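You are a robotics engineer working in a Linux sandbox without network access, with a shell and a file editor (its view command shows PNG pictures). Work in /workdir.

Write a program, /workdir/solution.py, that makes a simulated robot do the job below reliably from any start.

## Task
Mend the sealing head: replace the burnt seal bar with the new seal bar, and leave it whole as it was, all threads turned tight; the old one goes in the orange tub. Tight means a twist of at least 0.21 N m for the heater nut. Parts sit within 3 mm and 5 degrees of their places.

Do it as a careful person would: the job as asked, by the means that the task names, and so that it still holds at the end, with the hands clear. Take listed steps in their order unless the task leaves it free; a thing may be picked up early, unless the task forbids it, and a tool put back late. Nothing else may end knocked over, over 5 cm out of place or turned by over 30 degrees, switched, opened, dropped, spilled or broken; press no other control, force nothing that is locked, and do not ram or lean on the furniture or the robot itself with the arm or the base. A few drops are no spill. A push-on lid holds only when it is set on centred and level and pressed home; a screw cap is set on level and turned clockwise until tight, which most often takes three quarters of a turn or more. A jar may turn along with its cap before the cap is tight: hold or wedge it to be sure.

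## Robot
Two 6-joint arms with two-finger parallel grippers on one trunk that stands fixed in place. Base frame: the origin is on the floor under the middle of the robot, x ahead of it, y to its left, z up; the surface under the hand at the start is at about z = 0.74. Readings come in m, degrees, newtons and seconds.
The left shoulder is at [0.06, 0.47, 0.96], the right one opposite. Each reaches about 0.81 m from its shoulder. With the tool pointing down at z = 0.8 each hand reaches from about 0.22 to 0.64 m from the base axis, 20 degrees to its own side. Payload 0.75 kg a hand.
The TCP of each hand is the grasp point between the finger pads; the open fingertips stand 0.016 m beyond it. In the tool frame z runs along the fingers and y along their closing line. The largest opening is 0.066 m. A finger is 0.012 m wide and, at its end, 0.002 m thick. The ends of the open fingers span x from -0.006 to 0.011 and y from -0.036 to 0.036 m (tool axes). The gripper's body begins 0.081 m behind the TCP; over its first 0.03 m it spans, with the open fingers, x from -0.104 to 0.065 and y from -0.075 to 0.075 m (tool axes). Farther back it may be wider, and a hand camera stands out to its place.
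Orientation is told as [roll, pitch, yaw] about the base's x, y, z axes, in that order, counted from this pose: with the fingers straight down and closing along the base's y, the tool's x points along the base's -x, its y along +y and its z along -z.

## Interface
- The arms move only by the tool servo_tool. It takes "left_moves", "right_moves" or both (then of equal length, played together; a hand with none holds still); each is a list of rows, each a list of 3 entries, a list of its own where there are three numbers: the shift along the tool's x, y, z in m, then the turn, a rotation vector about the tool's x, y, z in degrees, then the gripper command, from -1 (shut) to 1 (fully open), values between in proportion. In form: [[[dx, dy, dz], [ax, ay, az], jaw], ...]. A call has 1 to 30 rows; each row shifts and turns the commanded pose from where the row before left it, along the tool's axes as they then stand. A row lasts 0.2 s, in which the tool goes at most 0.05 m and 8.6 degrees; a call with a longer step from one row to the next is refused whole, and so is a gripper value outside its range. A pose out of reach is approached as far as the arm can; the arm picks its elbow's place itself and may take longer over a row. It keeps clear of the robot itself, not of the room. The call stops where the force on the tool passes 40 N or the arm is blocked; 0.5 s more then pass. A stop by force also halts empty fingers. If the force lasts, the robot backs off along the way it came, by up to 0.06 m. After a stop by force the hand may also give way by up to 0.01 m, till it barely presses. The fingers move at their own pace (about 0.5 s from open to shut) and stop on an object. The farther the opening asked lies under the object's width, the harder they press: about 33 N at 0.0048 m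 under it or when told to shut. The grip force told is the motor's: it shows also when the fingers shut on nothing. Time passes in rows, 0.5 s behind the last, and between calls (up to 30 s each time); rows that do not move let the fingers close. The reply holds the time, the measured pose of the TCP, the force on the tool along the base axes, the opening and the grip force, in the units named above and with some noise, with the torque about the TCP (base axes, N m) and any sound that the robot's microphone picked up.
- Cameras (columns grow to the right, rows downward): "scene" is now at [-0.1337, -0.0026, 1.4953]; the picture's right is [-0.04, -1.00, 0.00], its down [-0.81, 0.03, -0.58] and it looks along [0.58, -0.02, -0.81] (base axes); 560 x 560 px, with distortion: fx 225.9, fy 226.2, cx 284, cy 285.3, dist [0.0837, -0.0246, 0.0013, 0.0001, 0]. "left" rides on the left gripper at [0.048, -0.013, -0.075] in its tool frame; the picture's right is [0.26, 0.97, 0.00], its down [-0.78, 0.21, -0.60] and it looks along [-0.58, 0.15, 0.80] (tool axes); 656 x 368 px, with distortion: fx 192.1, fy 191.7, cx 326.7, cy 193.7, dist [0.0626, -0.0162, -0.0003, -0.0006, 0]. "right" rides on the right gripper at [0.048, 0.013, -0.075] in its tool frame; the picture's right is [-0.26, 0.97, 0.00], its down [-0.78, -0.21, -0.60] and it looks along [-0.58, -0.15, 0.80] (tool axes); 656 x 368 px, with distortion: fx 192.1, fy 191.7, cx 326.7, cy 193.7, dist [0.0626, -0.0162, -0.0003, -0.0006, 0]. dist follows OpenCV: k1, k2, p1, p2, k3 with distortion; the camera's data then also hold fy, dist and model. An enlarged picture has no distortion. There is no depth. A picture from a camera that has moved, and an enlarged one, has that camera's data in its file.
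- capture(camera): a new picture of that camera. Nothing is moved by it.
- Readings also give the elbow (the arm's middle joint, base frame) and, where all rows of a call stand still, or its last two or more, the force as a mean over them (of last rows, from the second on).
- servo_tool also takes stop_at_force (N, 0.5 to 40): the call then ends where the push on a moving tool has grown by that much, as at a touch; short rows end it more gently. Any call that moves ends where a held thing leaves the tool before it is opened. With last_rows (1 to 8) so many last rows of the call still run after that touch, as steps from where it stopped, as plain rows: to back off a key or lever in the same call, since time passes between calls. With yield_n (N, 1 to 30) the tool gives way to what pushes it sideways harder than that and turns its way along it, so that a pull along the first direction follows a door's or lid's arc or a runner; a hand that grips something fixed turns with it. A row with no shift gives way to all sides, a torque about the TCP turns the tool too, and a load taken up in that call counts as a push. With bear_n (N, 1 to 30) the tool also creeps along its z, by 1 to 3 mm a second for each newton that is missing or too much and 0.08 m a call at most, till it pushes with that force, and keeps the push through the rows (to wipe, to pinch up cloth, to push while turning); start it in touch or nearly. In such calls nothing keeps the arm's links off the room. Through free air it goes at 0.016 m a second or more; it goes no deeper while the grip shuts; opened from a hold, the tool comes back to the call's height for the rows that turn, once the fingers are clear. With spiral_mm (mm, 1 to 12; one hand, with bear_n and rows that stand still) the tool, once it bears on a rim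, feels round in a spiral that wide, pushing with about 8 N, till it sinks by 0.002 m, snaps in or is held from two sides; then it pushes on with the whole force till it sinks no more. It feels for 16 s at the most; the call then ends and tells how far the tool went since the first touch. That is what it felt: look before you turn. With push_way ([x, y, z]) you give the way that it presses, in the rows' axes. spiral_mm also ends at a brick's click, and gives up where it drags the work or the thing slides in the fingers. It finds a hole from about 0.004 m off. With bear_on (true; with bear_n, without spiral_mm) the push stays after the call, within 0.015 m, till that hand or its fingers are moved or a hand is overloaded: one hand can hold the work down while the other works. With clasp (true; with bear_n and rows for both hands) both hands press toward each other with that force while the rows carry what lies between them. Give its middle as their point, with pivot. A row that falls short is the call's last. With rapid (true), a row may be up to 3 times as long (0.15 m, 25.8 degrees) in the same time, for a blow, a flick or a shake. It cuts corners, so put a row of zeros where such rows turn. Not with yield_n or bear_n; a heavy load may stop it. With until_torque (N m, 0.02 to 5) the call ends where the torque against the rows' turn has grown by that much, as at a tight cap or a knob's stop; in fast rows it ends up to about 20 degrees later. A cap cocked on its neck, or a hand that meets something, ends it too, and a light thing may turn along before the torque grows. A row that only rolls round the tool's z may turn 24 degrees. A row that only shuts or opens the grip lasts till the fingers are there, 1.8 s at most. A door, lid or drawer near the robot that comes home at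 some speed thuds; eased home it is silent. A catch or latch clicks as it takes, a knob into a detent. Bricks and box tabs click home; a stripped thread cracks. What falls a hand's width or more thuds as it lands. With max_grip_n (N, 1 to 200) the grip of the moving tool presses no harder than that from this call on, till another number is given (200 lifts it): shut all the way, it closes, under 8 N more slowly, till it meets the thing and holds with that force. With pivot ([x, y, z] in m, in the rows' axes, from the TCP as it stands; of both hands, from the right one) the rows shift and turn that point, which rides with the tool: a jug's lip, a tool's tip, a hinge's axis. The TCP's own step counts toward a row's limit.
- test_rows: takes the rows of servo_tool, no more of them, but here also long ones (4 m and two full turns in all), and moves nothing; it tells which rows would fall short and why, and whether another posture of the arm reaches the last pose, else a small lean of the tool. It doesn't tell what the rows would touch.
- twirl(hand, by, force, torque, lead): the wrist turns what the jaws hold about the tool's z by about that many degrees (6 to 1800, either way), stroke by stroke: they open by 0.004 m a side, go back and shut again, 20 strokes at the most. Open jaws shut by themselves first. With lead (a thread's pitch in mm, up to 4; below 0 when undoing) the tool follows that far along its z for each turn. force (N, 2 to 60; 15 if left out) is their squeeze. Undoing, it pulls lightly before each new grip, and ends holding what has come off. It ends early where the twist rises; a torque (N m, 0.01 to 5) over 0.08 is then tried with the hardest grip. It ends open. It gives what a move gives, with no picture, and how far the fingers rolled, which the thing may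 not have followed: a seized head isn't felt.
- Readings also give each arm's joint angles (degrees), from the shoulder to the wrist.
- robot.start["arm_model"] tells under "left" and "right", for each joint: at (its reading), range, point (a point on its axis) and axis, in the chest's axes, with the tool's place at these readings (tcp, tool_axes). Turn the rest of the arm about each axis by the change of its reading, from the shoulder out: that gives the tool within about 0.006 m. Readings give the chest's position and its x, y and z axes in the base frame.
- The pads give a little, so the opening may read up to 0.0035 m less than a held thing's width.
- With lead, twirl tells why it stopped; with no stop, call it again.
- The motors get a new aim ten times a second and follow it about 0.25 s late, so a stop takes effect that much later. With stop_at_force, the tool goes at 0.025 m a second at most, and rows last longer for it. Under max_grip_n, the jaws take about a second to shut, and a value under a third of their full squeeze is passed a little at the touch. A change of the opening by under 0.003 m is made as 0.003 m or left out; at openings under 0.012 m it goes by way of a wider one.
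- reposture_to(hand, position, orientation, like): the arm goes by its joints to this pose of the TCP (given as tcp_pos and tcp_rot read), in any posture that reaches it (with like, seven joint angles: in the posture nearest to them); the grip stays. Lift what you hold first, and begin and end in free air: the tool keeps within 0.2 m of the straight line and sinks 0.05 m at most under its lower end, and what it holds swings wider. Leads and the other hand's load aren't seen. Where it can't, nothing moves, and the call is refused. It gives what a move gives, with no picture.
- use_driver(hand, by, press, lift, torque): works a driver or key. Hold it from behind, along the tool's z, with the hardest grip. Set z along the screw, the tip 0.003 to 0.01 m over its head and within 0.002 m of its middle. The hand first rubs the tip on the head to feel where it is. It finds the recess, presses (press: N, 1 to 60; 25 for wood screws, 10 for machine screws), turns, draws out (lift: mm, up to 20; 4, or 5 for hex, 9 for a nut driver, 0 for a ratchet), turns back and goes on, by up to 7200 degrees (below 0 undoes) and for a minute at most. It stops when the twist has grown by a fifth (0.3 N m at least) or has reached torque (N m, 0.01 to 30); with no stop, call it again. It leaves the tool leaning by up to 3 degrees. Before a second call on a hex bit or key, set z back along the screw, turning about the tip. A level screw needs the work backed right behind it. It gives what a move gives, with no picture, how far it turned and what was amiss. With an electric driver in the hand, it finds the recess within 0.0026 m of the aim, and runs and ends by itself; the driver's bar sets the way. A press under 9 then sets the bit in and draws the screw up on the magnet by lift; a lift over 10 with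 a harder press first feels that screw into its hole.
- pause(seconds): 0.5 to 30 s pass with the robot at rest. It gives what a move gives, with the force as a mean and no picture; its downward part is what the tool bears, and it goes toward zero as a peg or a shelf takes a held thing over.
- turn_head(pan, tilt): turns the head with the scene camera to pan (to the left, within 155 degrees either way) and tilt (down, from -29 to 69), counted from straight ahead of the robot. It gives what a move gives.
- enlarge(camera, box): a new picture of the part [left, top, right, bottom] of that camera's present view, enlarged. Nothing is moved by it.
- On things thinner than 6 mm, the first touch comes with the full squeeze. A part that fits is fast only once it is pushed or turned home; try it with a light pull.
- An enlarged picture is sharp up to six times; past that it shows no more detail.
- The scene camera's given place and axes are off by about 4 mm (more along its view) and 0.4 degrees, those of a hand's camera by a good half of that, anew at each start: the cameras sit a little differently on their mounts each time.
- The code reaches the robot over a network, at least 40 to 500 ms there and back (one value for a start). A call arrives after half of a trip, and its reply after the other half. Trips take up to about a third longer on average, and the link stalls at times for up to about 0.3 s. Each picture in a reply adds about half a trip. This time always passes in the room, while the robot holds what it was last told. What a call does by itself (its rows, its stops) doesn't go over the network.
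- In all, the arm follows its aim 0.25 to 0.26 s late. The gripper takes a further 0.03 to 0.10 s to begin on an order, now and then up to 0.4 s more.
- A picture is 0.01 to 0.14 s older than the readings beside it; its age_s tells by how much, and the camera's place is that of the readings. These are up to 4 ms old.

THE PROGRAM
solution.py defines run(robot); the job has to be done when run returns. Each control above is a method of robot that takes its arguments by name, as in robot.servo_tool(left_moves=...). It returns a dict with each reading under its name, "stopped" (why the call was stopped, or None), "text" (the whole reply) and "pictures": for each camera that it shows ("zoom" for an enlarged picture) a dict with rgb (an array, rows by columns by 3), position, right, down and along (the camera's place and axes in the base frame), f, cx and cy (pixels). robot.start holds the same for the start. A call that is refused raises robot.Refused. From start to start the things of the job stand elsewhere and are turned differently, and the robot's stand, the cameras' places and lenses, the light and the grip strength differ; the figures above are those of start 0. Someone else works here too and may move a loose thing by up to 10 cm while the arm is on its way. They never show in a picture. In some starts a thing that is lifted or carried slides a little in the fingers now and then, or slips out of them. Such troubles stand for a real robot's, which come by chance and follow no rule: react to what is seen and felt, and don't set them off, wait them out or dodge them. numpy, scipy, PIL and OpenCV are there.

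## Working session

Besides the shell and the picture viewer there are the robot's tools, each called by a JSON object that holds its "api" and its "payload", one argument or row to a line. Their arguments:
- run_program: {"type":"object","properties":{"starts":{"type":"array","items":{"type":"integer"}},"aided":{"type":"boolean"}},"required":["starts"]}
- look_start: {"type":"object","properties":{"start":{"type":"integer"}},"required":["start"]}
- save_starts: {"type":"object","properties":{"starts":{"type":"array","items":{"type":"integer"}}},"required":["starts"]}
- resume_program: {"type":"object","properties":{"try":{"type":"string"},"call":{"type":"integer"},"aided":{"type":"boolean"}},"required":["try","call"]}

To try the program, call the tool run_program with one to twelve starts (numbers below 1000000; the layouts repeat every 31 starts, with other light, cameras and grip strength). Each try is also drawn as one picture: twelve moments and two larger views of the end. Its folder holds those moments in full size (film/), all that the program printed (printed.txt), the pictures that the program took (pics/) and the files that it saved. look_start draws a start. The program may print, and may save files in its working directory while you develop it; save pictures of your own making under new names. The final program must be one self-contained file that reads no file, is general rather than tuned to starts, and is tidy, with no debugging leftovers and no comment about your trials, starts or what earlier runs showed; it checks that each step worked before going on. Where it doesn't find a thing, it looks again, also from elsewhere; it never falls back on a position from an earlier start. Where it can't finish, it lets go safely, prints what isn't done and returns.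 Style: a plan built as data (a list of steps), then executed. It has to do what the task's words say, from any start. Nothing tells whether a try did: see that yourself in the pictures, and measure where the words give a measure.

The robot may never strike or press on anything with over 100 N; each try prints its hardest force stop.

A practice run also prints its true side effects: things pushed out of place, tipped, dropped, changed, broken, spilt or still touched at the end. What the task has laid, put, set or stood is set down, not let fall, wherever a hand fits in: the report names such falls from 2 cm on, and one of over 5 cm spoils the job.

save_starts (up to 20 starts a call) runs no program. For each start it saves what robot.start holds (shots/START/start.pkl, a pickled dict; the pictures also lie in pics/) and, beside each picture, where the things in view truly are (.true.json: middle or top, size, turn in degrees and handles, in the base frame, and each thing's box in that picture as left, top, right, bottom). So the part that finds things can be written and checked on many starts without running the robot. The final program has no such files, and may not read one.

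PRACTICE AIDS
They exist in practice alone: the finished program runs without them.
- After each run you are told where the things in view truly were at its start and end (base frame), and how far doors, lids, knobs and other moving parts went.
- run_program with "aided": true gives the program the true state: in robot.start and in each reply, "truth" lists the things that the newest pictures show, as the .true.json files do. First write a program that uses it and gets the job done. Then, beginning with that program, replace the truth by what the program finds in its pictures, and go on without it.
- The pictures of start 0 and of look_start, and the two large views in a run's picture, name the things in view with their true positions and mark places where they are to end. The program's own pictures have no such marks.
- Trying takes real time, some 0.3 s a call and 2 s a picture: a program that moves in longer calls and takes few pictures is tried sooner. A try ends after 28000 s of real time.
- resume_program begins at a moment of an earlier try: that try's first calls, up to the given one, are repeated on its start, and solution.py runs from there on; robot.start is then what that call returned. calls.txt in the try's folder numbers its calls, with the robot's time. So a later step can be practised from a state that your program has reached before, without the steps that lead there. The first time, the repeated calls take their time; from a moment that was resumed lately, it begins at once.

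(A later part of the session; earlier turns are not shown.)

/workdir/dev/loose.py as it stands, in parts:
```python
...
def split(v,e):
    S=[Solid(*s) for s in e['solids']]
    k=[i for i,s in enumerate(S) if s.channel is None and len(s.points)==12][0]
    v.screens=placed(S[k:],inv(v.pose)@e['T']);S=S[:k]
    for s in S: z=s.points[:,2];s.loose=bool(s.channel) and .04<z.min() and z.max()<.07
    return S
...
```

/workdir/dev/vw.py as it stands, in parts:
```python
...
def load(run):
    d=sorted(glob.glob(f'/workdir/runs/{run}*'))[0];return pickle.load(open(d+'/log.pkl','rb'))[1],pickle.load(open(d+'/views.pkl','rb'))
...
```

```bash
cd /workdir && cat src/h_plan.py
```

```text
# ---------------------------------------------------------------- steps

def measure_cameras(job):
    """The fingertips in each hand camera's picture show how that camera sits on its mount."""
    for arm in job.arms.values():
        job.stand_back(arm)
        tips = fingertips(arm.width())
        view = arm.view(apply(arm.pose(), np.vstack([solid.points[:4] for solid in tips])), 45)
        view.screens = []
        T, score = fit(view, arm.pose(), tips, [0.004] * 6, (30, 20, 12, 6, 3, 3))
        if score < 0.4:
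            raise Trouble(f"the {arm.side} fingertips do not show")
        arm.mount_shift = inv(T) @ arm.pose() @ arm.mount_shift


def clear_workplace(job, bar):
    job.survey()
    job.locate(bar)
    if job.clutter is False:
        job.clutter = (job.chart.ground == 0) & ~job.covered([job.head, job.tub, bar])
    if norm(bar.pose[:2, 3] - WORKPLACE) < 0.16:
        lay_aside(job, fetch(job, bar))


def overreach(job, T):
    """By how much the head at T is too far for easy work.

    Each nut needs one arm upright over it, and the bar needs both; but the arm by the tub may lean.
    """
    nuts = [T @ pose((x, 0, 0)) for x in (-STUD_X, STUD_X)]
    ways = [job.nearest_arm(nut).distance(nut) for nut in nuts] + [job.arms["left"].distance(T)]
    leaning = job.arms["right"].distance(T)
    return max(0, max(ways) - 0.552) + 0.4 * max(0, leaning - 0.552)


def draw_near(job):
    job.survey()
    start, chart = job.head.pose, job.chart
    if overreach(job, start) < 0.015:
        return
    clearance, inland = chart.clearance(job.corners(job.head)), chart.distances(chart.top)
    foot = apply(start, [[x, y, 0] for x in np.linspace(-0.085, 0.085, 9) for y in (-0.048, 0.048)])

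    def cost(T):
        shift = T[:3, 3] - start[:3, 3]
        room = chart.read(clearance, foot + np.linspace(0.2, 1, 9)[:, None, None] * shift).min()
        edge = chart.read(inland, T[None, None, :3, 3]).min()
        return 0.08 * norm(shift) + overreach(job, T) + 3 * max(0, 0.015 - room) + 1.5 * max(0, 0.062 - edge)

    goal = min((level(*(WORKPLACE + [dx, dy]), TABLE, yaw_of(start)) for dx in np.arange(-0.06, 0.06, 0.005)
                for dy in np.arange(-0.05, 0.051, 0.005)), key=cost)
    drag_head(job, goal)
    if overreach(job, job.head.pose) > overreach(job, goal) + 0.02:
        raise Trouble("the head is not yet within reach")


def fetch(job, part, arm=None):
    """Get a part from wherever it is now into this hand, or else the nearer one; return that arm."""
    job.survey()
    if part.fitted:
        arm = arm or job.nearest_arm(job.seat(part))
        pick_from_head(job, arm, part)
        return arm
    job.locate(part)
    nearest = job.nearest_arm(part.pose)
    arm = arm or nearest
    if arm is not nearest and arm.distance(part.pose) > 0.65:
        pick_from_table(job, nearest, part)
        lay_aside(job, nearest, arm)
        job.survey()
    pick_from_table(job, arm, part)
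    return arm


def lay_aside(job, arm, partner=None):
    set_down(job, arm, free_spot(job, arm, partner))


def trace(job, part):
    """Bring the map up to date, and find a part again if it has been lost."""
    job.survey()
    if part.before is not None:
        job.locate(part)


def undo(job, nut):
    if not nut.fitted or nut.rise > nut.thread - 0.002:
        return
    arm = reach_for(job, nut)
    spin(job, arm, nut, 2 * np.pi * ((nut.thread - nut.rise) / PITCH + 1.5))
    let_go_of(job, arm, nut)
    if nut.rise < nut.thread - 0.003:
        raise Trouble(f"the {nut.name} is still on its thread")
    nut.rise = nut.thread


def take_off(job, part):
    if part.thread:
        undo(job, part)
    trace(job, part)
    if part.fitted or job.near_head(part.pose[:3, 3], 0.1 + part.length):
        roomy = job.nearest_arm(job.tub.pose)
        choose = part.fitted and not part.thread and roomy.distance(job.head.pose) < 0.572
        lay_aside(job, fetch(job, part, roomy if choose else None))


def scrap(job, part):
    trace(job, part)
    if not part.fitted and np.all(np.abs((inv(job.tub.pose) @ part.pose)[:3, 3]) < (0.068, 0.048, 0.02)):
        return
    arm = fetch(job, part, job.nearest_arm(job.tub.pose))
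    carry_over(job, arm, handiest(arm, job.tub.pose, stance(arm)))
    job.look_at(arm, job.tub, WIDE)
    set_down(job, arm, handiest(arm, level(*job.tub.pose[:2, 3], TABLE + 0.003, yaw_of(job.tub.pose)), stance(arm)))


def put_on(job, part):
    arm = fetch(job, part, job.nearest_arm(job.seat(part)) if part.thread else None)
    for _ in range(4):
        if not sits_square(arm):
            lay_aside(job, arm)
            arm = fetch(job, part, arm)
    insert(job, arm)
    sits = job.look_at_seat(arm, part)
    if norm(sits[:3, 3] - [0, 0, part.thread]) > 0.003 or norm(rotvec(sits)) > 4 * DEG:
        raise Trouble(f"the {part.name} sits askew")
    part.to_go = RUN_DOWN


def inspect(job, part):
    """From across the head, see that a part sits level and right down in its place."""
    arm = job.nearest_arm(job.head.pose)
    job.make_way_for(arm)
    arm.opening = 0.066
    across = [grip_on(job.head.pose, 0.12, side * np.pi / 2) @ pose((0.02, 0, 0)) for side in (-1, 1)]
    arm.move(at_height(arm.pose(), max(arm.pose()[2, 3], TABLE + 0.12)))
    arm.move(min(across, key=arm.chain.span))
    sits = job.look_at_seat(arm, part)
    if sits[2, 3] > 0.003 or abs(rotvec(sits)[1]) > 2 * DEG:
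        raise Setback(f"the {part.name} does not sit right down")


def run_down(job, nut):
    """Screw a nut down to just over the block, which would rock on the bar under a single nut."""
    arm = reach_for(job, nut)
    spin(job, arm, nut, -nut.to_go)
    let_go_of(job, arm, nut)
    if nut.rise > nut.thread - 0.001:
        raise Setback(f"the {nut.name} does not take its thread")
    if nut.rise > 0.004:
        nut.to_go = 2 * np.pi * (nut.rise - 0.002) / PITCH
        raise Trouble(f"the {nut.name} has not come down")


def level_block(job, nut):
    """Turn a nut till the block rocks up against the other one, and back till it lies flat again."""
    arm = reach_for(job, nut)
    twist(job, arm, nut, SNUG)
    spin(job, arm, nut, 110 * DEG)
    let_go_of(job, arm, nut)


def tighten(job, nut):
    """Turn a nut tight; tell whether it was tight already."""
    arm = reach_for(job, nut)
    angle = twist(job, arm, nut, TIGHT)
    let_go_of(job, arm, nut)
    return angle < 45 * DEG


def try_nuts(job, *nuts):
    if not any(tighten(job, nut) for nut in 2 * nuts):
        raise Trouble("the nuts do not stay tight")
    if max(nut.rise for nut in nuts) > 0.004:
        raise Setback("a nut has jammed on its way down")


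def push_back(job):
    def astray():
        job.survey()
        return 0 if job.home is None else norm(job.head.pose[:2, 3] - job.home[:2, 3])

    if astray() > 0.02:
        drag_head(job, job.home)
    if astray() > 0.03:
        raise Trouble("the head is not yet at its place")


GET_READY = [
    ("measure the hand cameras", measure_cameras),
    ("clear the workplace", clear_workplace, "new bar"),
    ("draw the head between the arms", draw_near),
]
MEND = [
    ("undo the left nut", undo, "left nut"),
    ("take off the left nut", take_off, "left nut"),
    ("undo the right nut", undo, "right nut"),
    ("take off the right nut", take_off, "right nut"),
    ("lift off the heater block", take_off, "heater block"),
    ("put the burnt bar in the tub", scrap, "burnt bar"),
    ("lay in the new bar", put_on, "new bar"),
    ("set the heater block back", put_on, "heater block"),
    ("see that the block lies flat", inspect, "heater block"),
    ("set the right nut on its stud", put_on, "right nut"),
    ("run the right nut down", run_down, "right nut"),
    ("set the left nut on its stud", put_on, "left nut"),
    ("run the left nut down", run_down, "left nut"),
    ("level the heater block", level_block, "left nut"),
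    ("tighten the right nut", tighten, "right nut"),
    ("tighten the left nut", tighten, "left nut"),
    ("try both nuts once more", try_nuts, "right nut", "left nut"),
    ("see that the block still lies flat", inspect, "heater block"),
    ("push the head back to its place", push_back),
]
PLAN = GET_READY + MEND


# ---------------------------------------------------------------- running the plan

def recover(job):
    """After a trouble: note what has slipped out, set down or let go of all else, and get the hands clear."""
    job.charted = False
    for arm in job.arms.values():
        if arm.load and arm.width() < 0.012:
            arm.load = None
        if arm.load:
            arm.gauge = arm.width()
            lay_aside(job, arm)
        elif arm.opening == 0:
            arm.relax()
            release(arm)
        job.stand_back(arm)


def attempt(job, action, *things):
    """Do a step, trying again after a trouble; tell whether it got done."""
    tries = 0
    while tries < 12:
        try:
            if tries:
                recover(job)
                job.survey()
            action(job, *things)
            return True
        except (Trouble, job.robot.Refused, ValueError, IndexError, cv2.error) as trouble:
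            print(f"  trouble: {trouble}")
            tries += 1 + getattr(trouble, "tries", 0)
    return False


def run(robot):
    job, number, setbacks = Job(robot), 0, 0
    while number < len(PLAN) and setbacks < 4:
        words, action, *names = PLAN[number]
        print(words)
        try:
            if not attempt(job, action, *[job.things[name] for name in names]):
                break
            number += 1
        except Setback as setback:
            print(f"  setback: {setback}")
            number, setbacks = len(GET_READY), setbacks + 1
    attempt(job, recover)
    left = [step[0] for step in PLAN[number:]]
    print("Not done: " + "; ".join(left) if left else "The sealing head is mended.")
```

{"api": "run_program", "payload": {
  "starts": [100,101,102,103,104,105,106,107,108,109]
}}

```text
start 100: the program ran to its end; ended at 938 s after 731 calls; force stops 0; side effects: none; picture: runs/043_start100/film.png
truly, at the start (base frame, m): head carrier middle [0.389, -0.019, 0.778], turned -82.0 degrees; new seal bar middle [0.473, 0.206, 0.758], turned 62.0 degrees; heater block middle [0.389, -0.019, 0.795], turned -82.0 degrees; heater nut middle [0.381, 0.035, 0.809], turned -82.0 degrees; heater nut middle [0.396, -0.072, 0.809], turned -82.0 degrees; burnt seal bar middle [0.389, -0.019, 0.772], turned -82.0 degrees; orange tub top [0.447, -0.342, 0.743], turned -96.0 degrees; repair kit board middle [0.487, 0.299, 0.744], turned -86.0 degrees; orange tub middle [0.447, -0.342, 0.757], turned -96.0 degrees
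truly, at the end (base frame, m): head carrier middle [0.39, -0.017, 0.778], turned -83.0 degrees; new seal bar middle [0.39, -0.017, 0.772], turned 97.0 degrees; heater block middle [0.39, -0.018, 0.795], turned -83.0 degrees; heater nut middle [0.384, 0.037, 0.809], turned 158.0 degrees; heater nut middle [0.397, -0.071, 0.809], turned -102.0 degrees; burnt seal bar middle [0.45, -0.341, 0.754], turned -96.0 degrees; orange tub top [0.447, -0.342, 0.743], turned -96.0 degrees; orange tub middle [0.447, -0.342, 0.757], turned -96.0 degrees; repair kit board middle [0.487, 0.299, 0.744], turned -86.0 degrees
measure the hand cameras
clear the workplace
draw the head between the arms
undo the left nut
take off the left nut
undo the right nut
take off the right nut
lift off the heater block
put the burnt bar in the tub
lay in the new bar
set the heater block back
see that the block lies flat
set the right nut on its stud
run the right nut down
set the left nut on its stud
run the left nut down
level the heater block
tighten the right nut
tighten the left nut
try both nuts once more
see that the block still lies flat
push the head back to its place
The sealing head is mended.

start 101: the program ran to its end; ended at 1184 s after 761 calls; force stops 0; side effects: none; picture: runs/043_start101/film.png
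truly, at the start (base frame, m): head carrier middle [0.351, -0.045, 0.778], turned -70.0 degrees; new seal bar middle [0.362, 0.273, 0.758], turned -49.0 degrees; heater block middle [0.351, -0.045, 0.795], turned -70.0 degrees; heater nut middle [0.332, 0.005, 0.809], turned -70.0 degrees; heater nut middle [0.37, -0.096, 0.809], turned -70.0 degrees; burnt seal bar middle [0.351, -0.045, 0.772], turned -70.0 degrees; orange tub top [0.42, -0.304, 0.743], turned -55.0 degrees; repair kit board middle [0.426, 0.268, 0.744], turned -85.0 degrees; orange tub middle [0.42, -0.304, 0.757], turned -55.0 degrees; leaflet middle [0.722, -0.029, 0.873], turned -88.0 degrees; air filter middle [0.71, 0.36, 0.747], turned 96.0 degrees
truly, at the end (base frame, m): head carrier middle [0.346, -0.043, 0.778], turned -70.0 degrees; new seal bar middle [0.346, -0.043, 0.772], turned -70.0 degrees; heater block middle [0.346, -0.043, 0.795], turned -70.0 degrees; heater nut middle [0.328, 0.007, 0.809], turned -127.0 degrees; heater nut middle [0.365, -0.094, 0.809], turned -55.0 degrees; burnt seal bar middle [0.422, -0.306, 0.754], turned 125.0 degrees; orange tub top [0.42, -0.304, 0.743], turned -55.0 degrees; orange tub middle [0.42, -0.304, 0.757], turned -55.0 degrees; repair kit board middle [0.426, 0.268, 0.744], turned -85.0 degrees
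measure the hand cameras
clear the workplace
draw the head between the arms
undo the left nut
take off the left nut
undo the right nut
take off the right nut
lift off the heater block
put the burnt bar in the tub
lay in the new bar
set the heater block back
see that the block lies flat
set the right nut on its stud
  trouble: the right nut does not go in
run the right nut down
set the left nut on its stud
run the left nut down
level the heater block
tighten the right nut
tighten the left nut
try both nuts once more
see that the block still lies flat
push the head back to its place
The sealing head is mended.

start 102: the program ran to its end; ended at 1265 s after 757 calls; force stops 0; side effects: none; picture: runs/043_start102/film.png
truly, at the start (base frame, m): head carrier middle [0.411, -0.067, 0.778], turned -40.0 degrees; new seal bar middle [0.454, 0.125, 0.75], turned 24.0 degrees; heater block middle [0.411, -0.067, 0.795], turned -40.0 degrees; heater nut middle [0.37, -0.032, 0.809], turned -40.0 degrees; heater nut middle [0.452, -0.101, 0.809], turned -40.0 degrees; burnt seal bar middle [0.411, -0.067, 0.772], turned -40.0 degrees; orange tub top [0.347, -0.315, 0.743], turned -67.0 degrees; orange tub middle [0.347, -0.315, 0.757], turned -67.0 degrees; repair kit board middle [0.342, 0.311, 0.744], turned -88.0 degrees; leaflet middle [0.694, 0.015, 0.873], turned -89.0 degrees
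truly, at the end (base frame, m): head carrier middle [0.404, -0.06, 0.778], turned -40.0 degrees; new seal bar middle [0.404, -0.06, 0.772], turned -40.0 degrees; heater block middle [0.405, -0.061, 0.795], turned -40.0 degrees; heater nut middle [0.363, -0.025, 0.809], turned -17.0 degrees; heater nut middle [0.446, -0.095, 0.809], turned -57.0 degrees; burnt seal bar middle [0.314, -0.312, 0.754], turned -157.0 degrees; orange tub top [0.337, -0.319, 0.743], turned -65.0 degrees; orange tub middle [0.337, -0.319, 0.757], turned -65.0 degrees; repair kit board middle [0.342, 0.31, 0.744], turned -88.0 degrees; air filter middle [0.66, 0.41, 0.747], turned 96.0 degrees
measure the hand cameras
clear the workplace
draw the head between the arms
undo the left nut
take off the left nut
undo the right nut
take off the right nut
lift off the heater block
put the burnt bar in the tub
lay in the new bar
set the heater block back
see that the block lies flat
set the right nut on its stud
run the right nut down
set the left nut on its stud
run the left nut down
level the heater block
tighten the right nut
tighten the left nut
try both nuts once more
see that the block still lies flat
push the head back to its place
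The sealing head is mended.

start 103: the program ran to its end; ended at 1079 s after 718 calls; force stops 0; side effects: none; picture: runs/043_start103/film.png
truly, at the start (base frame, m): head carrier middle [0.483, 0.06, 0.778], turned -90.0 degrees; new seal bar middle [0.344, 0.374, 0.758], turned -130.0 degrees; heater block middle [0.483, 0.06, 0.795], turned -90.0 degrees; heater nut middle [0.483, 0.114, 0.809], turned -90.0 degrees; heater nut middle [0.483, 0.006, 0.809], turned -90.0 degrees; burnt seal bar middle [0.483, 0.06, 0.772], turned -90.0 degrees; orange tub top [0.483, -0.233, 0.743], turned -99.0 degrees; orange tub middle [0.483, -0.233, 0.757], turned -99.0 degrees; repair kit board middle [0.444, 0.384, 0.744], turned -95.0 degrees; leaflet middle [0.741, 0.085, 0.873], turned -93.0 degrees
truly, at the end (base frame, m): head carrier middle [0.486, 0.062, 0.778], turned -90.0 degrees; new seal bar middle [0.486, 0.063, 0.772], turned 90.0 degrees; heater block middle [0.486, 0.063, 0.795], turned -90.0 degrees; heater nut middle [0.486, 0.116, 0.809], turned 169.0 degrees; heater nut middle [0.485, 0.008, 0.809], turned -29.0 degrees; burnt seal bar middle [0.485, -0.226, 0.754], turned -99.0 degrees; orange tub top [0.483, -0.233, 0.743], turned -99.0 degrees; repair kit board middle [0.444, 0.384, 0.744], turned -95.0 degrees; orange tub middle [0.483, -0.233, 0.757], turned -99.0 degrees
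measure the hand cameras
clear the workplace
draw the head between the arms
undo the left nut
take off the left nut
undo the right nut
take off the right nut
lift off the heater block
put the burnt bar in the tub
lay in the new bar
set the heater block back
see that the block lies flat
set the right nut on its stud
run the right nut down
set the left nut on its stud
run the left nut down
level the heater block
tighten the right nut
tighten the left nut
try both nuts once more
see that the block still lies flat
push the head back to its place
The sealing head is mended.

start 104: the program ran to its end; ended at 1137 s after 746 calls; force stops 0; side effects: none; picture: runs/043_start104/film.png
truly, at the start (base frame, m): head carrier middle [0.516, 0.13, 0.778], turned -53.0 degrees; new seal bar middle [0.378, 0.197, 0.75], turned 60.0 degrees; heater block middle [0.516, 0.13, 0.795], turned -53.0 degrees; heater nut middle [0.483, 0.174, 0.809], turned -53.0 degrees; heater nut middle [0.548, 0.087, 0.809], turned -53.0 degrees; burnt seal bar middle [0.516, 0.13, 0.772], turned -53.0 degrees; orange tub top [0.454, -0.226, 0.743], turned -113.0 degrees; orange tub middle [0.454, -0.226, 0.757], turned -113.0 degrees; repair kit board middle [0.464, 0.391, 0.744], turned -93.0 degrees; leaflet middle [0.768, 0.052, 0.873], turned -85.0 degrees
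truly, at the end (base frame, m): head carrier middle [0.518, 0.129, 0.778], turned -53.0 degrees; new seal bar middle [0.518, 0.13, 0.772], turned 127.0 degrees; heater block middle [0.518, 0.13, 0.795], turned -53.0 degrees; heater nut middle [0.485, 0.172, 0.809], turned 52.0 degrees; heater nut middle [0.551, 0.086, 0.809], turned -49.0 degrees; burnt seal bar middle [0.456, -0.223, 0.754], turned -113.0 degrees; orange tub top [0.454, -0.226, 0.743], turned -113.0 degrees; repair kit board middle [0.464, 0.391, 0.744], turned -93.0 degrees; orange tub middle [0.454, -0.226, 0.757], turned -113.0 degrees
measure the hand cameras
clear the workplace
draw the head between the arms
undo the left nut
take off the left nut
undo the right nut
take off the right nut
lift off the heater block
put the burnt bar in the tub
lay in the new bar
set the heater block back
  trouble: the heater block is not where it was
see that the block lies flat
set the right nut on its stud
run the right nut down
set the left nut on its stud
run the left nut down
level the heater block
tighten the right nut
tighten the left nut
try both nuts once more
see that the block still lies flat
push the head back to its place
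The sealing head is mended.

start 105: the program ran to its end; ended at 1133 s after 771 calls; force stops 0; side effects: none; picture: runs/043_start105/film.png
truly, at the start (base frame, m): head carrier middle [0.465, 0.072, 0.778], turned -70.0 degrees; new seal bar middle [0.327, 0.228, 0.75], turned -39.0 degrees; heater block middle [0.465, 0.072, 0.795], turned -70.0 degrees; heater nut middle [0.447, 0.123, 0.809], turned -70.0 degrees; heater nut middle [0.484, 0.021, 0.809], turned -70.0 degrees; burnt seal bar middle [0.465, 0.072, 0.772], turned -70.0 degrees; orange tub top [0.473, -0.242, 0.743], turned -108.0 degrees; repair kit board middle [0.505, 0.334, 0.744], turned -90.0 degrees; orange tub middle [0.473, -0.242, 0.757], turned -108.0 degrees
truly, at the end (base frame, m): head carrier middle [0.466, 0.071, 0.778], turned -70.0 degrees; new seal bar middle [0.465, 0.071, 0.772], turned -70.0 degrees; heater block middle [0.466, 0.071, 0.795], turned -71.0 degrees; heater nut middle [0.447, 0.121, 0.809], turned -128.0 degrees; heater nut middle [0.484, 0.02, 0.809], turned -70.0 degrees; burnt seal bar middle [0.474, -0.241, 0.754], turned -107.0 degrees; orange tub top [0.473, -0.242, 0.743], turned -108.0 degrees; repair kit board middle [0.505, 0.334, 0.744], turned -90.0 degrees; orange tub middle [0.473, -0.242, 0.757], turned -108.0 degrees
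measure the hand cameras
clear the workplace
draw the head between the arms
undo the left nut
take off the left nut
undo the right nut
take off the right nut
lift off the heater block
put the burnt bar in the tub
lay in the new bar
set the heater block back
see that the block lies flat
set the right nut on its stud
run the right nut down
set the left nut on its stud
run the left nut down
level the heater block
tighten the right nut
tighten the left nut
try both nuts once more
see that the block still lies flat
push the head back to its place
The sealing head is mended.

start 106: the program ran to its end; ended at 1227 s after 800 calls; force stops 1, the hardest at 47 N; side effects: none; picture: runs/043_start106/film.png
truly, at the start (base frame, m): head carrier middle [0.377, -0.019, 0.778], turned -96.0 degrees; new seal bar middle [0.478, 0.216, 0.758], turned 2.0 degrees; heater block middle [0.377, -0.019, 0.795], turned -96.0 degrees; heater nut middle [0.383, 0.035, 0.809], turned -96.0 degrees; heater nut middle [0.371, -0.072, 0.809], turned -96.0 degrees; burnt seal bar middle [0.377, -0.019, 0.772], turned -96.0 degrees; orange tub top [0.413, -0.316, 0.743], turned -94.0 degrees; repair kit board middle [0.438, 0.28, 0.744], turned -80.0 degrees; orange tub middle [0.413, -0.316, 0.757], turned -94.0 degrees; leaflet middle [0.725, -0.053, 0.873], turned -94.0 degrees
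truly, at the end (base frame, m): head carrier middle [0.382, -0.016, 0.778], turned -97.0 degrees; new seal bar middle [0.381, -0.016, 0.772], turned -97.0 degrees; heater block middle [0.381, -0.015, 0.795], turned -97.0 degrees; heater nut middle [0.388, 0.037, 0.809], turned -146.0 degrees; heater nut middle [0.375, -0.07, 0.809], turned -82.0 degrees; burnt seal bar middle [0.413, -0.315, 0.754], turned -94.0 degrees; orange tub top [0.413, -0.316, 0.743], turned -94.0 degrees; orange tub middle [0.413, -0.316, 0.757], turned -94.0 degrees; repair kit board middle [0.438, 0.28, 0.744], turned -80.0 degrees
measure the hand cameras
clear the workplace
draw the head between the arms
  trouble: the head is not yet within reach
undo the left nut
take off the left nut
undo the right nut
take off the right nut
lift off the heater block
put the burnt bar in the tub
lay in the new bar
  trouble: the new bar is not where it was
set the heater block back
see that the block lies flat
set the right nut on its stud
run the right nut down
set the left nut on its stud
run the left nut down
level the heater block
tighten the right nut
tighten the left nut
try both nuts once more
see that the block still lies flat
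push the head back to its place
The sealing head is mended.

start 107: the program ran to its end; ended at 1237 s after 736 calls; force stops 0; side effects: none; picture: runs/043_start107/film.png
truly, at the start (base frame, m): head carrier middle [0.437, -0.098, 0.778], turned -121.0 degrees; new seal bar middle [0.442, 0.158, 0.758], turned -51.0 degrees; heater block middle [0.437, -0.098, 0.795], turned -121.0 degrees; heater nut middle [0.465, -0.052, 0.809], turned -121.0 degrees; heater nut middle [0.41, -0.145, 0.809], turned -121.0 degrees; burnt seal bar middle [0.437, -0.098, 0.772], turned -121.0 degrees; orange tub top [0.393, -0.321, 0.743], turned -116.0 degrees; orange tub middle [0.393, -0.321, 0.757], turned -116.0 degrees; repair kit board middle [0.397, 0.284, 0.744], turned -91.0 degrees; leaflet middle [0.664, 0.003, 0.873], turned -86.0 degrees
truly, at the end (base frame, m): head carrier middle [0.439, -0.098, 0.778], turned -121.0 degrees; new seal bar middle [0.439, -0.097, 0.772], turned -121.0 degrees; heater block middle [0.439, -0.098, 0.795], turned -121.0 degrees; heater nut middle [0.467, -0.051, 0.809], turned -121.0 degrees; heater nut middle [0.412, -0.144, 0.809], turned -127.0 degrees; burnt seal bar middle [0.394, -0.322, 0.754], turned -116.0 degrees; orange tub top [0.393, -0.321, 0.743], turned -116.0 degrees; orange tub middle [0.393, -0.321, 0.757], turned -116.0 degrees; repair kit board middle [0.397, 0.284, 0.744], turned -91.0 degrees; heat sealer arm middle [0.325, 0.864, 0.947], turned to -0.0 degrees (shut 0.0, open 22.0); air filter middle [0.66, 0.36, 0.747], turned 96.0 degrees
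truly, parts that move: heat sealer arm turns from 0 (shut) to 22 (open) degrees: -0 at the start, -0 to -0 on the way, -0 at the end
measure the hand cameras
clear the workplace
draw the head between the arms
undo the left nut
take off the left nut
undo the right nut
take off the right nut
lift off the heater block
put the burnt bar in the tub
lay in the new bar
set the heater block back
see that the block lies flat
set the right nut on its stud
run the right nut down
set the left nut on its stud
run the left nut down
level the heater block
tighten the right nut
tighten the left nut
try both nuts once more
see that the block still lies flat
push the head back to its place
The sealing head is mended.

start 108: the program ran to its end; ended at 876 s after 687 calls; force stops 0; side effects: none; picture: runs/043_start108/film.png
truly, at the start (base frame, m): head carrier middle [0.344, -0.022, 0.778], turned -90.0 degrees; new seal bar middle [0.332, 0.24, 0.758], turned 30.0 degrees; heater block middle [0.344, -0.022, 0.795], turned -90.0 degrees; heater nut middle [0.345, 0.032, 0.809], turned -90.0 degrees; heater nut middle [0.344, -0.076, 0.809], turned -90.0 degrees; burnt seal bar middle [0.344, -0.022, 0.772], turned -90.0 degrees; orange tub top [0.431, -0.289, 0.743], turned -56.0 degrees; orange tub middle [0.431, -0.289, 0.757], turned -56.0 degrees; repair kit board middle [0.429, 0.317, 0.744], turned -88.0 degrees; leaflet middle [0.724, 0.016, 0.873], turned -92.0 degrees
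truly, at the end (base frame, m): head carrier middle [0.339, -0.027, 0.778], turned -95.0 degrees; new seal bar middle [0.34, -0.028, 0.772], turned -95.0 degrees; heater block middle [0.34, -0.027, 0.795], turned -94.0 degrees; heater nut middle [0.344, 0.027, 0.809], turned -137.0 degrees; heater nut middle [0.335, -0.081, 0.809], turned -77.0 degrees; burnt seal bar middle [0.433, -0.29, 0.754], turned 124.0 degrees; orange tub top [0.431, -0.289, 0.743], turned -56.0 degrees; repair kit board middle [0.429, 0.317, 0.744], turned -88.0 degrees; orange tub middle [0.431, -0.289, 0.757], turned -56.0 degrees
measure the hand cameras
clear the workplace
draw the head between the arms
undo the left nut
take off the left nut
undo the right nut
take off the right nut
lift off the heater block
put the burnt bar in the tub
lay in the new bar
set the heater block back
see that the block lies flat
set the right nut on its stud
run the right nut down
set the left nut on its stud
run the left nut down
level the heater block
tighten the right nut
tighten the left nut
try both nuts once more
see that the block still lies flat
push the head back to its place
The sealing head is mended.

start 109: the program ran to its end; ended at 1096 s after 737 calls; force stops 0; side effects: none; picture: runs/043_start109/film.png
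truly, at the start (base frame, m): head carrier middle [0.446, 0.045, 0.778], turned -59.0 degrees; new seal bar middle [0.311, 0.196, 0.75], turned 144.0 degrees; heater block middle [0.446, 0.045, 0.795], turned -59.0 degrees; heater nut middle [0.418, 0.091, 0.809], turned -59.0 degrees; heater nut middle [0.474, -0.002, 0.809], turned -59.0 degrees; burnt seal bar middle [0.446, 0.045, 0.772], turned -59.0 degrees; orange tub top [0.394, -0.216, 0.743], turned -114.0 degrees; orange tub middle [0.394, -0.216, 0.757], turned -114.0 degrees
truly, at the end (base frame, m): head carrier middle [0.452, 0.047, 0.778], turned -59.0 degrees; new seal bar middle [0.452, 0.048, 0.772], turned 121.0 degrees; heater block middle [0.452, 0.047, 0.795], turned -59.0 degrees; heater nut middle [0.424, 0.094, 0.809], turned -126.0 degrees; heater nut middle [0.48, 0.001, 0.809], turned -75.0 degrees; burnt seal bar middle [0.395, -0.216, 0.754], turned -114.0 degrees; orange tub top [0.394, -0.216, 0.743], turned -114.0 degrees; repair kit board middle [0.443, 0.446, 0.744], turned -82.0 degrees; orange tub middle [0.394, -0.216, 0.757], turned -114.0 degrees
measure the hand cameras
clear the workplace
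draw the head between the arms
undo the left nut
take off the left nut
undo the right nut
take off the right nut
lift off the heater block
put the burnt bar in the tub
lay in the new bar
set the heater block back
see that the block lies flat
set the right nut on its stud
run the right nut down
set the left nut on its stud
run the left nut down
level the heater block
tighten the right nut
tighten the left nut
try both nuts once more
see that the block still lies flat
push the head back to its place
The sealing head is mended.
```

```bash
cd /workdir && cp -r src /tmp/src_043 && cp solution.py /tmp/solution_043.py && ls runs/043_start102 runs/043_start102/film && ls runs/043_start102/pics | wc -l && head -5 runs/043_start102/calls.txt | cut -c1-300 && tail -30 runs/043_start102/calls.txt | cut -c1-300; df -h /workdir | tail -1
```

```text
runs/043_start102:
calls.txt
film
film.png
pics
printed.txt
solution.py

runs/043_start102/film:
00_0s.png
01_48s.png
02_90s.png
03_130s.png
04_195s.png
05_286s.png
06_448s.png
07_622s.png
08_809s.png
09_947s.png
10_1106s.png
11_1265s.png
436
1 0.9 s reposture_to
2 3.8 s servo_tool
3 4.2 s enlarge
4 5.5 s reposture_to
5 8.0 s servo_tool
728 1209.5 s servo_tool
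729 1210.0 s enlarge
730 1210.8 s enlarge
731 1212.9 s servo_tool
732 1214.5 s servo_tool
733 1219.4 s servo_tool
734 1219.8 s enlarge
735 1220.7 s enlarge
736 1222.2 s servo_tool
737 1225.4 s servo_tool
738 1225.8 s enlarge
739 1226.4 s enlarge
740 1226.9 s enlarge
741 1239.2 s servo_tool
742 1239.6 s enlarge
743 1241.8 s servo_tool
744 1242.2 s enlarge
745 1244.3 s servo_tool
746 1245.9 s servo_tool
747 1247.1 s servo_tool
748 1250.6 s servo_tool
749 1251.7 s servo_tool
750 1253.8 s servo_tool
751 1255.9 s servo_tool
752 1256.3 s enlarge
753 1258.2 s servo_tool
754 1262.9 s servo_tool
755 1263.4 s enlarge
756 1264.0 s enlarge
757 1264.5 s enlarge
/dev/vda        252G   17G   65G  21% /
```

View /workdir/runs/043_start102/film.png

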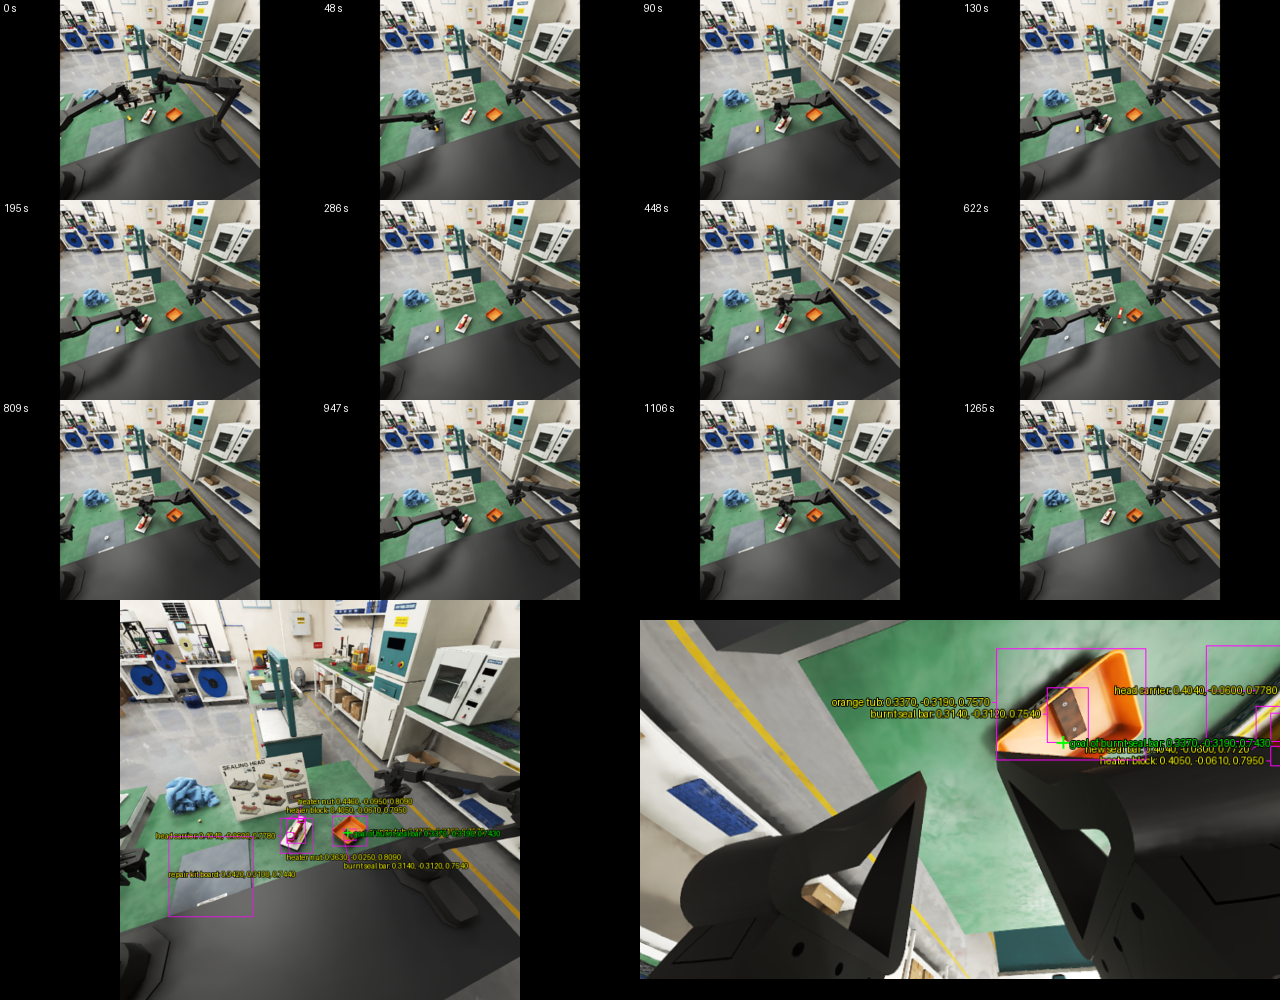

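```bash
cd /workdir && ls runs/043_start102/pics | head -20; awk '$2>400 && $2<580' runs/043_start102/calls.txt | tr '\n' ';' | cut -c1-3000; cat dev/mont.py
```

```text
000_left.json
000_left.png
000_right.json
000_right.png
000_scene.json
000_scene.png
003_zoom.json
003_zoom.png
007_zoom.json
007_zoom.png
008_zoom.json
008_zoom.png
009_zoom.json
009_zoom.png
010_zoom.json
010_zoom.png
013_zoom.json
013_zoom.png
015_zoom.json
015_zoom.png
219 402.3 s servo_tool;220 403.4 s servo_tool;221 407.5 s servo_tool;222 407.8 s enlarge;223 408.6 s enlarge;224 410.1 s servo_tool;225 411.2 s servo_tool;226 412.2 s servo_tool;227 413.3 s servo_tool;228 417.5 s servo_tool;229 418.5 s servo_tool;230 419.8 s servo_tool;231 420.2 s enlarge;232 421.0 s enlarge;233 423.2 s servo_tool;234 424.5 s servo_tool;235 431.0 s servo_tool;236 431.4 s enlarge;237 431.9 s enlarge;238 432.5 s enlarge;239 443.3 s servo_tool;240 443.6 s enlarge;241 445.6 s servo_tool;242 446.0 s enlarge;243 447.6 s servo_tool;244 448.7 s servo_tool;245 450.6 s servo_tool;246 451.9 s servo_tool;247 454.0 s servo_tool;248 455.2 s servo_tool;249 455.6 s enlarge;250 462.9 s servo_tool;251 463.3 s enlarge;252 465.2 s servo_tool;253 466.5 s servo_tool;254 468.5 s servo_tool;255 468.9 s enlarge;256 471.3 s servo_tool;257 474.0 s servo_tool;258 474.4 s enlarge;259 474.9 s enlarge;260 475.5 s enlarge;261 484.8 s servo_tool;262 485.2 s enlarge;263 487.2 s servo_tool;264 487.6 s enlarge;265 489.4 s servo_tool;266 490.9 s servo_tool;267 492.1 s servo_tool;268 494.2 s servo_tool;269 496.9 s servo_tool;270 497.3 s enlarge;271 504.6 s servo_tool;272 506.4 s servo_tool;273 506.7 s enlarge;274 508.7 s servo_tool;275 509.9 s servo_tool;276 511.8 s servo_tool;277 512.2 s enlarge;278 514.6 s servo_tool;279 517.0 s servo_tool;280 517.4 s enlarge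;281 518.0 s enlarge;282 518.6 s enlarge;283 527.1 s servo_tool;284 527.7 s enlarge;285 529.6 s servo_tool;286 530.0 s enlarge;287 532.2 s servo_tool;288 533.3 s servo_tool;289 535.0 s servo_tool;290 536.2 s servo_tool;291 538.3 s servo_tool;292 539.6 s servo_tool;293 540.0 s enlarge;294 547.3 s servo_tool;295 551.8 s servo_tool;296 552.3 s enlarge;297 554.0 s servo_tool;298 556.2 s servo_tool;299 556.5 s enlarge;300 559.4 s servo_tool;301 560.7 s servo_tool;302 562.6 s servo_tool;303 563.0 s enlarge;304 565.2 s servo_tool;305 567.1 s servo_tool;306 567.5 s enlarge;307 568.1 s enlarge;308 568.7 s enlarge;309 575.8 s servo_tool;310 576.2 s enlarge;311 578.2 s servo_tool;312 578.6 s enlarge;
import sys
from PIL import Image,ImageDraw
def mont(files,out,cols=3,w=656,h=400,labels=None):
    rows=(len(files)+cols-1)//cols
    W=Image.new('RGB',(cols*w,rows*h))
    for i,f in enumerate(files):
        im=Image.open(f) if isinstance(f,str) else Image.fromarray(f)
        k=min(w/im.width,h/im.height);im=im.resize((int(im.width*k),int(im.height*k)),Image.LANCZOS)
        W.paste(im,((i%cols)*w,(i//cols)*h))
        lab=labels[i] if labels else (f.split('/')[-1] if isinstance(f,str) else str(i))
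        ImageDraw.Draw(W).text(((i%cols)*w+3,(i//cols)*h+3),lab,fill=(255,255,0))
    W.save(out)
if __name__=='__main__':
    mont(sys.argv[5:],sys.argv[1],int(sys.argv[2]),int(sys.argv[3]),int(sys.argv[4]))
```

```bash
cd /workdir && P=runs/043_start102/pics; python3 dev/mont.py dev/a.png 3 500 380 $P/282_zoom.png $P/286_zoom.png $P/293_zoom.png $P/296_zoom.png $P/299_zoom.png $P/303_zoom.png $P/308_zoom.png $P/755_zoom.png $P/757_zoom.png; ls $P | grep -E '^(29|30)' | tr '\n' ' '
```

```text
293_zoom.json 293_zoom.png 297_zoom.json 297_zoom.png 298_zoom.json 298_zoom.png 299_zoom.json 299_zoom.png 301_zoom.json 301_zoom.png 303_zoom.json 303_zoom.png Traceback (most recent call last):
  File "/workdir/dev/mont.py", line 14, in <module>
    mont(sys.argv[5:],sys.argv[1],int(sys.argv[2]),int(sys.argv[3]),int(sys.argv[4]))
    ~~~~^^^^^^^^^^^^^^^^^^^^^^^^^^^^^^^^^^^^^^^^^^^^^^^^^^^^^^^^^^^^^^^^^^^^^^^^^^^^^
  File "/workdir/dev/mont.py", line 7, in mont
    im=Image.open(f) if isinstance(f,str) else Image.fromarray(f)
       ~~~~~~~~~~^^^
    fp = builtins.open(filename, "rb")
FileNotFoundError: [Errno 2] No such file or directory: 'runs/043_start102/pics/282_zoom.png'
```

View /workdir/dev/a.png

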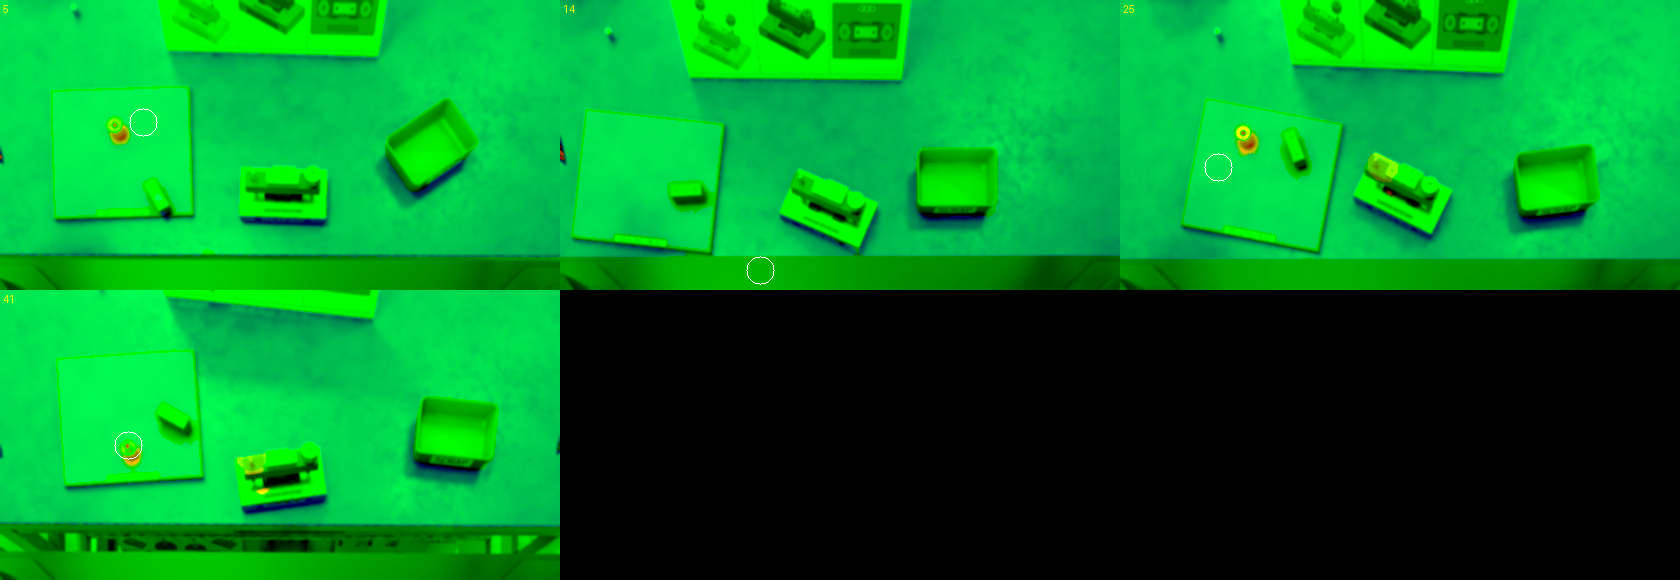

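```bash
cd /workdir && python3 - <<'E'
import json,glob
for f in sorted(glob.glob('runs/043_start102/pics/*.json')):
    n=int(f.split('/')[-1][:3])
    if 225<n<330:
        j=json.load(open(f));print(n,[round(x,3) for x in j['position']],[k for k in j][:12] if n<232 else '')
E
```

```text
232 [0.412, 0.005, 0.9] 
233 [0.412, 0.005, 0.9] 
242 [0.413, 0.006, 0.901] 
243 [0.414, 0.006, 0.901] 
248 [0.413, 0.006, 0.901] 
249 [0.413, 0.006, 0.901] 
258 [0.414, 0.006, 0.901] 
259 [0.414, 0.006, 0.901] 
267 [0.435, -0.021, 0.904] 
268 [0.435, -0.021, 0.904] 
273 [-0.13, -0.026, 1.507] 
274 [-0.13, -0.026, 1.507] 
275 [-0.13, -0.026, 1.507] 
277 [0.416, -0.077, 0.976] 
279 [0.417, -0.075, 0.931] 
287 [0.418, -0.074, 0.924] 
289 [0.259, -0.229, 0.85] 
293 [0.26, -0.228, 0.869] 
297 [-0.13, -0.026, 1.507] 
298 [-0.13, -0.026, 1.507] 
299 [-0.13, -0.026, 1.507] 
301 [0.373, -0.044, 0.968] 
303 [0.374, -0.043, 0.916] 
310 [0.374, -0.041, 0.93] 
313 [0.385, -0.158, 0.853] 
317 [0.383, -0.153, 0.87] 
320 [-0.13, -0.026, 1.507] 
321 [-0.13, -0.026, 1.507] 
322 [-0.13, -0.026, 1.507] 
325 [0.372, -0.045, 0.969] 
327 [0.375, -0.045, 0.917] 
```

```bash
cd /workdir && P=runs/043_start102/pics; F=$(ls $P/3[2-5]*_zoom.png | head -12); echo $F; python3 dev/mont.py dev/a.png 4 420 330 $F
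```

```text
runs/043_start102/pics/320_zoom.png runs/043_start102/pics/321_zoom.png runs/043_start102/pics/322_zoom.png runs/043_start102/pics/325_zoom.png runs/043_start102/pics/327_zoom.png runs/043_start102/pics/334_zoom.png runs/043_start102/pics/337_zoom.png runs/043_start102/pics/341_zoom.png runs/043_start102/pics/345_zoom.png runs/043_start102/pics/348_zoom.png runs/043_start102/pics/349_zoom.png runs/043_start102/pics/350_zoom.png
```

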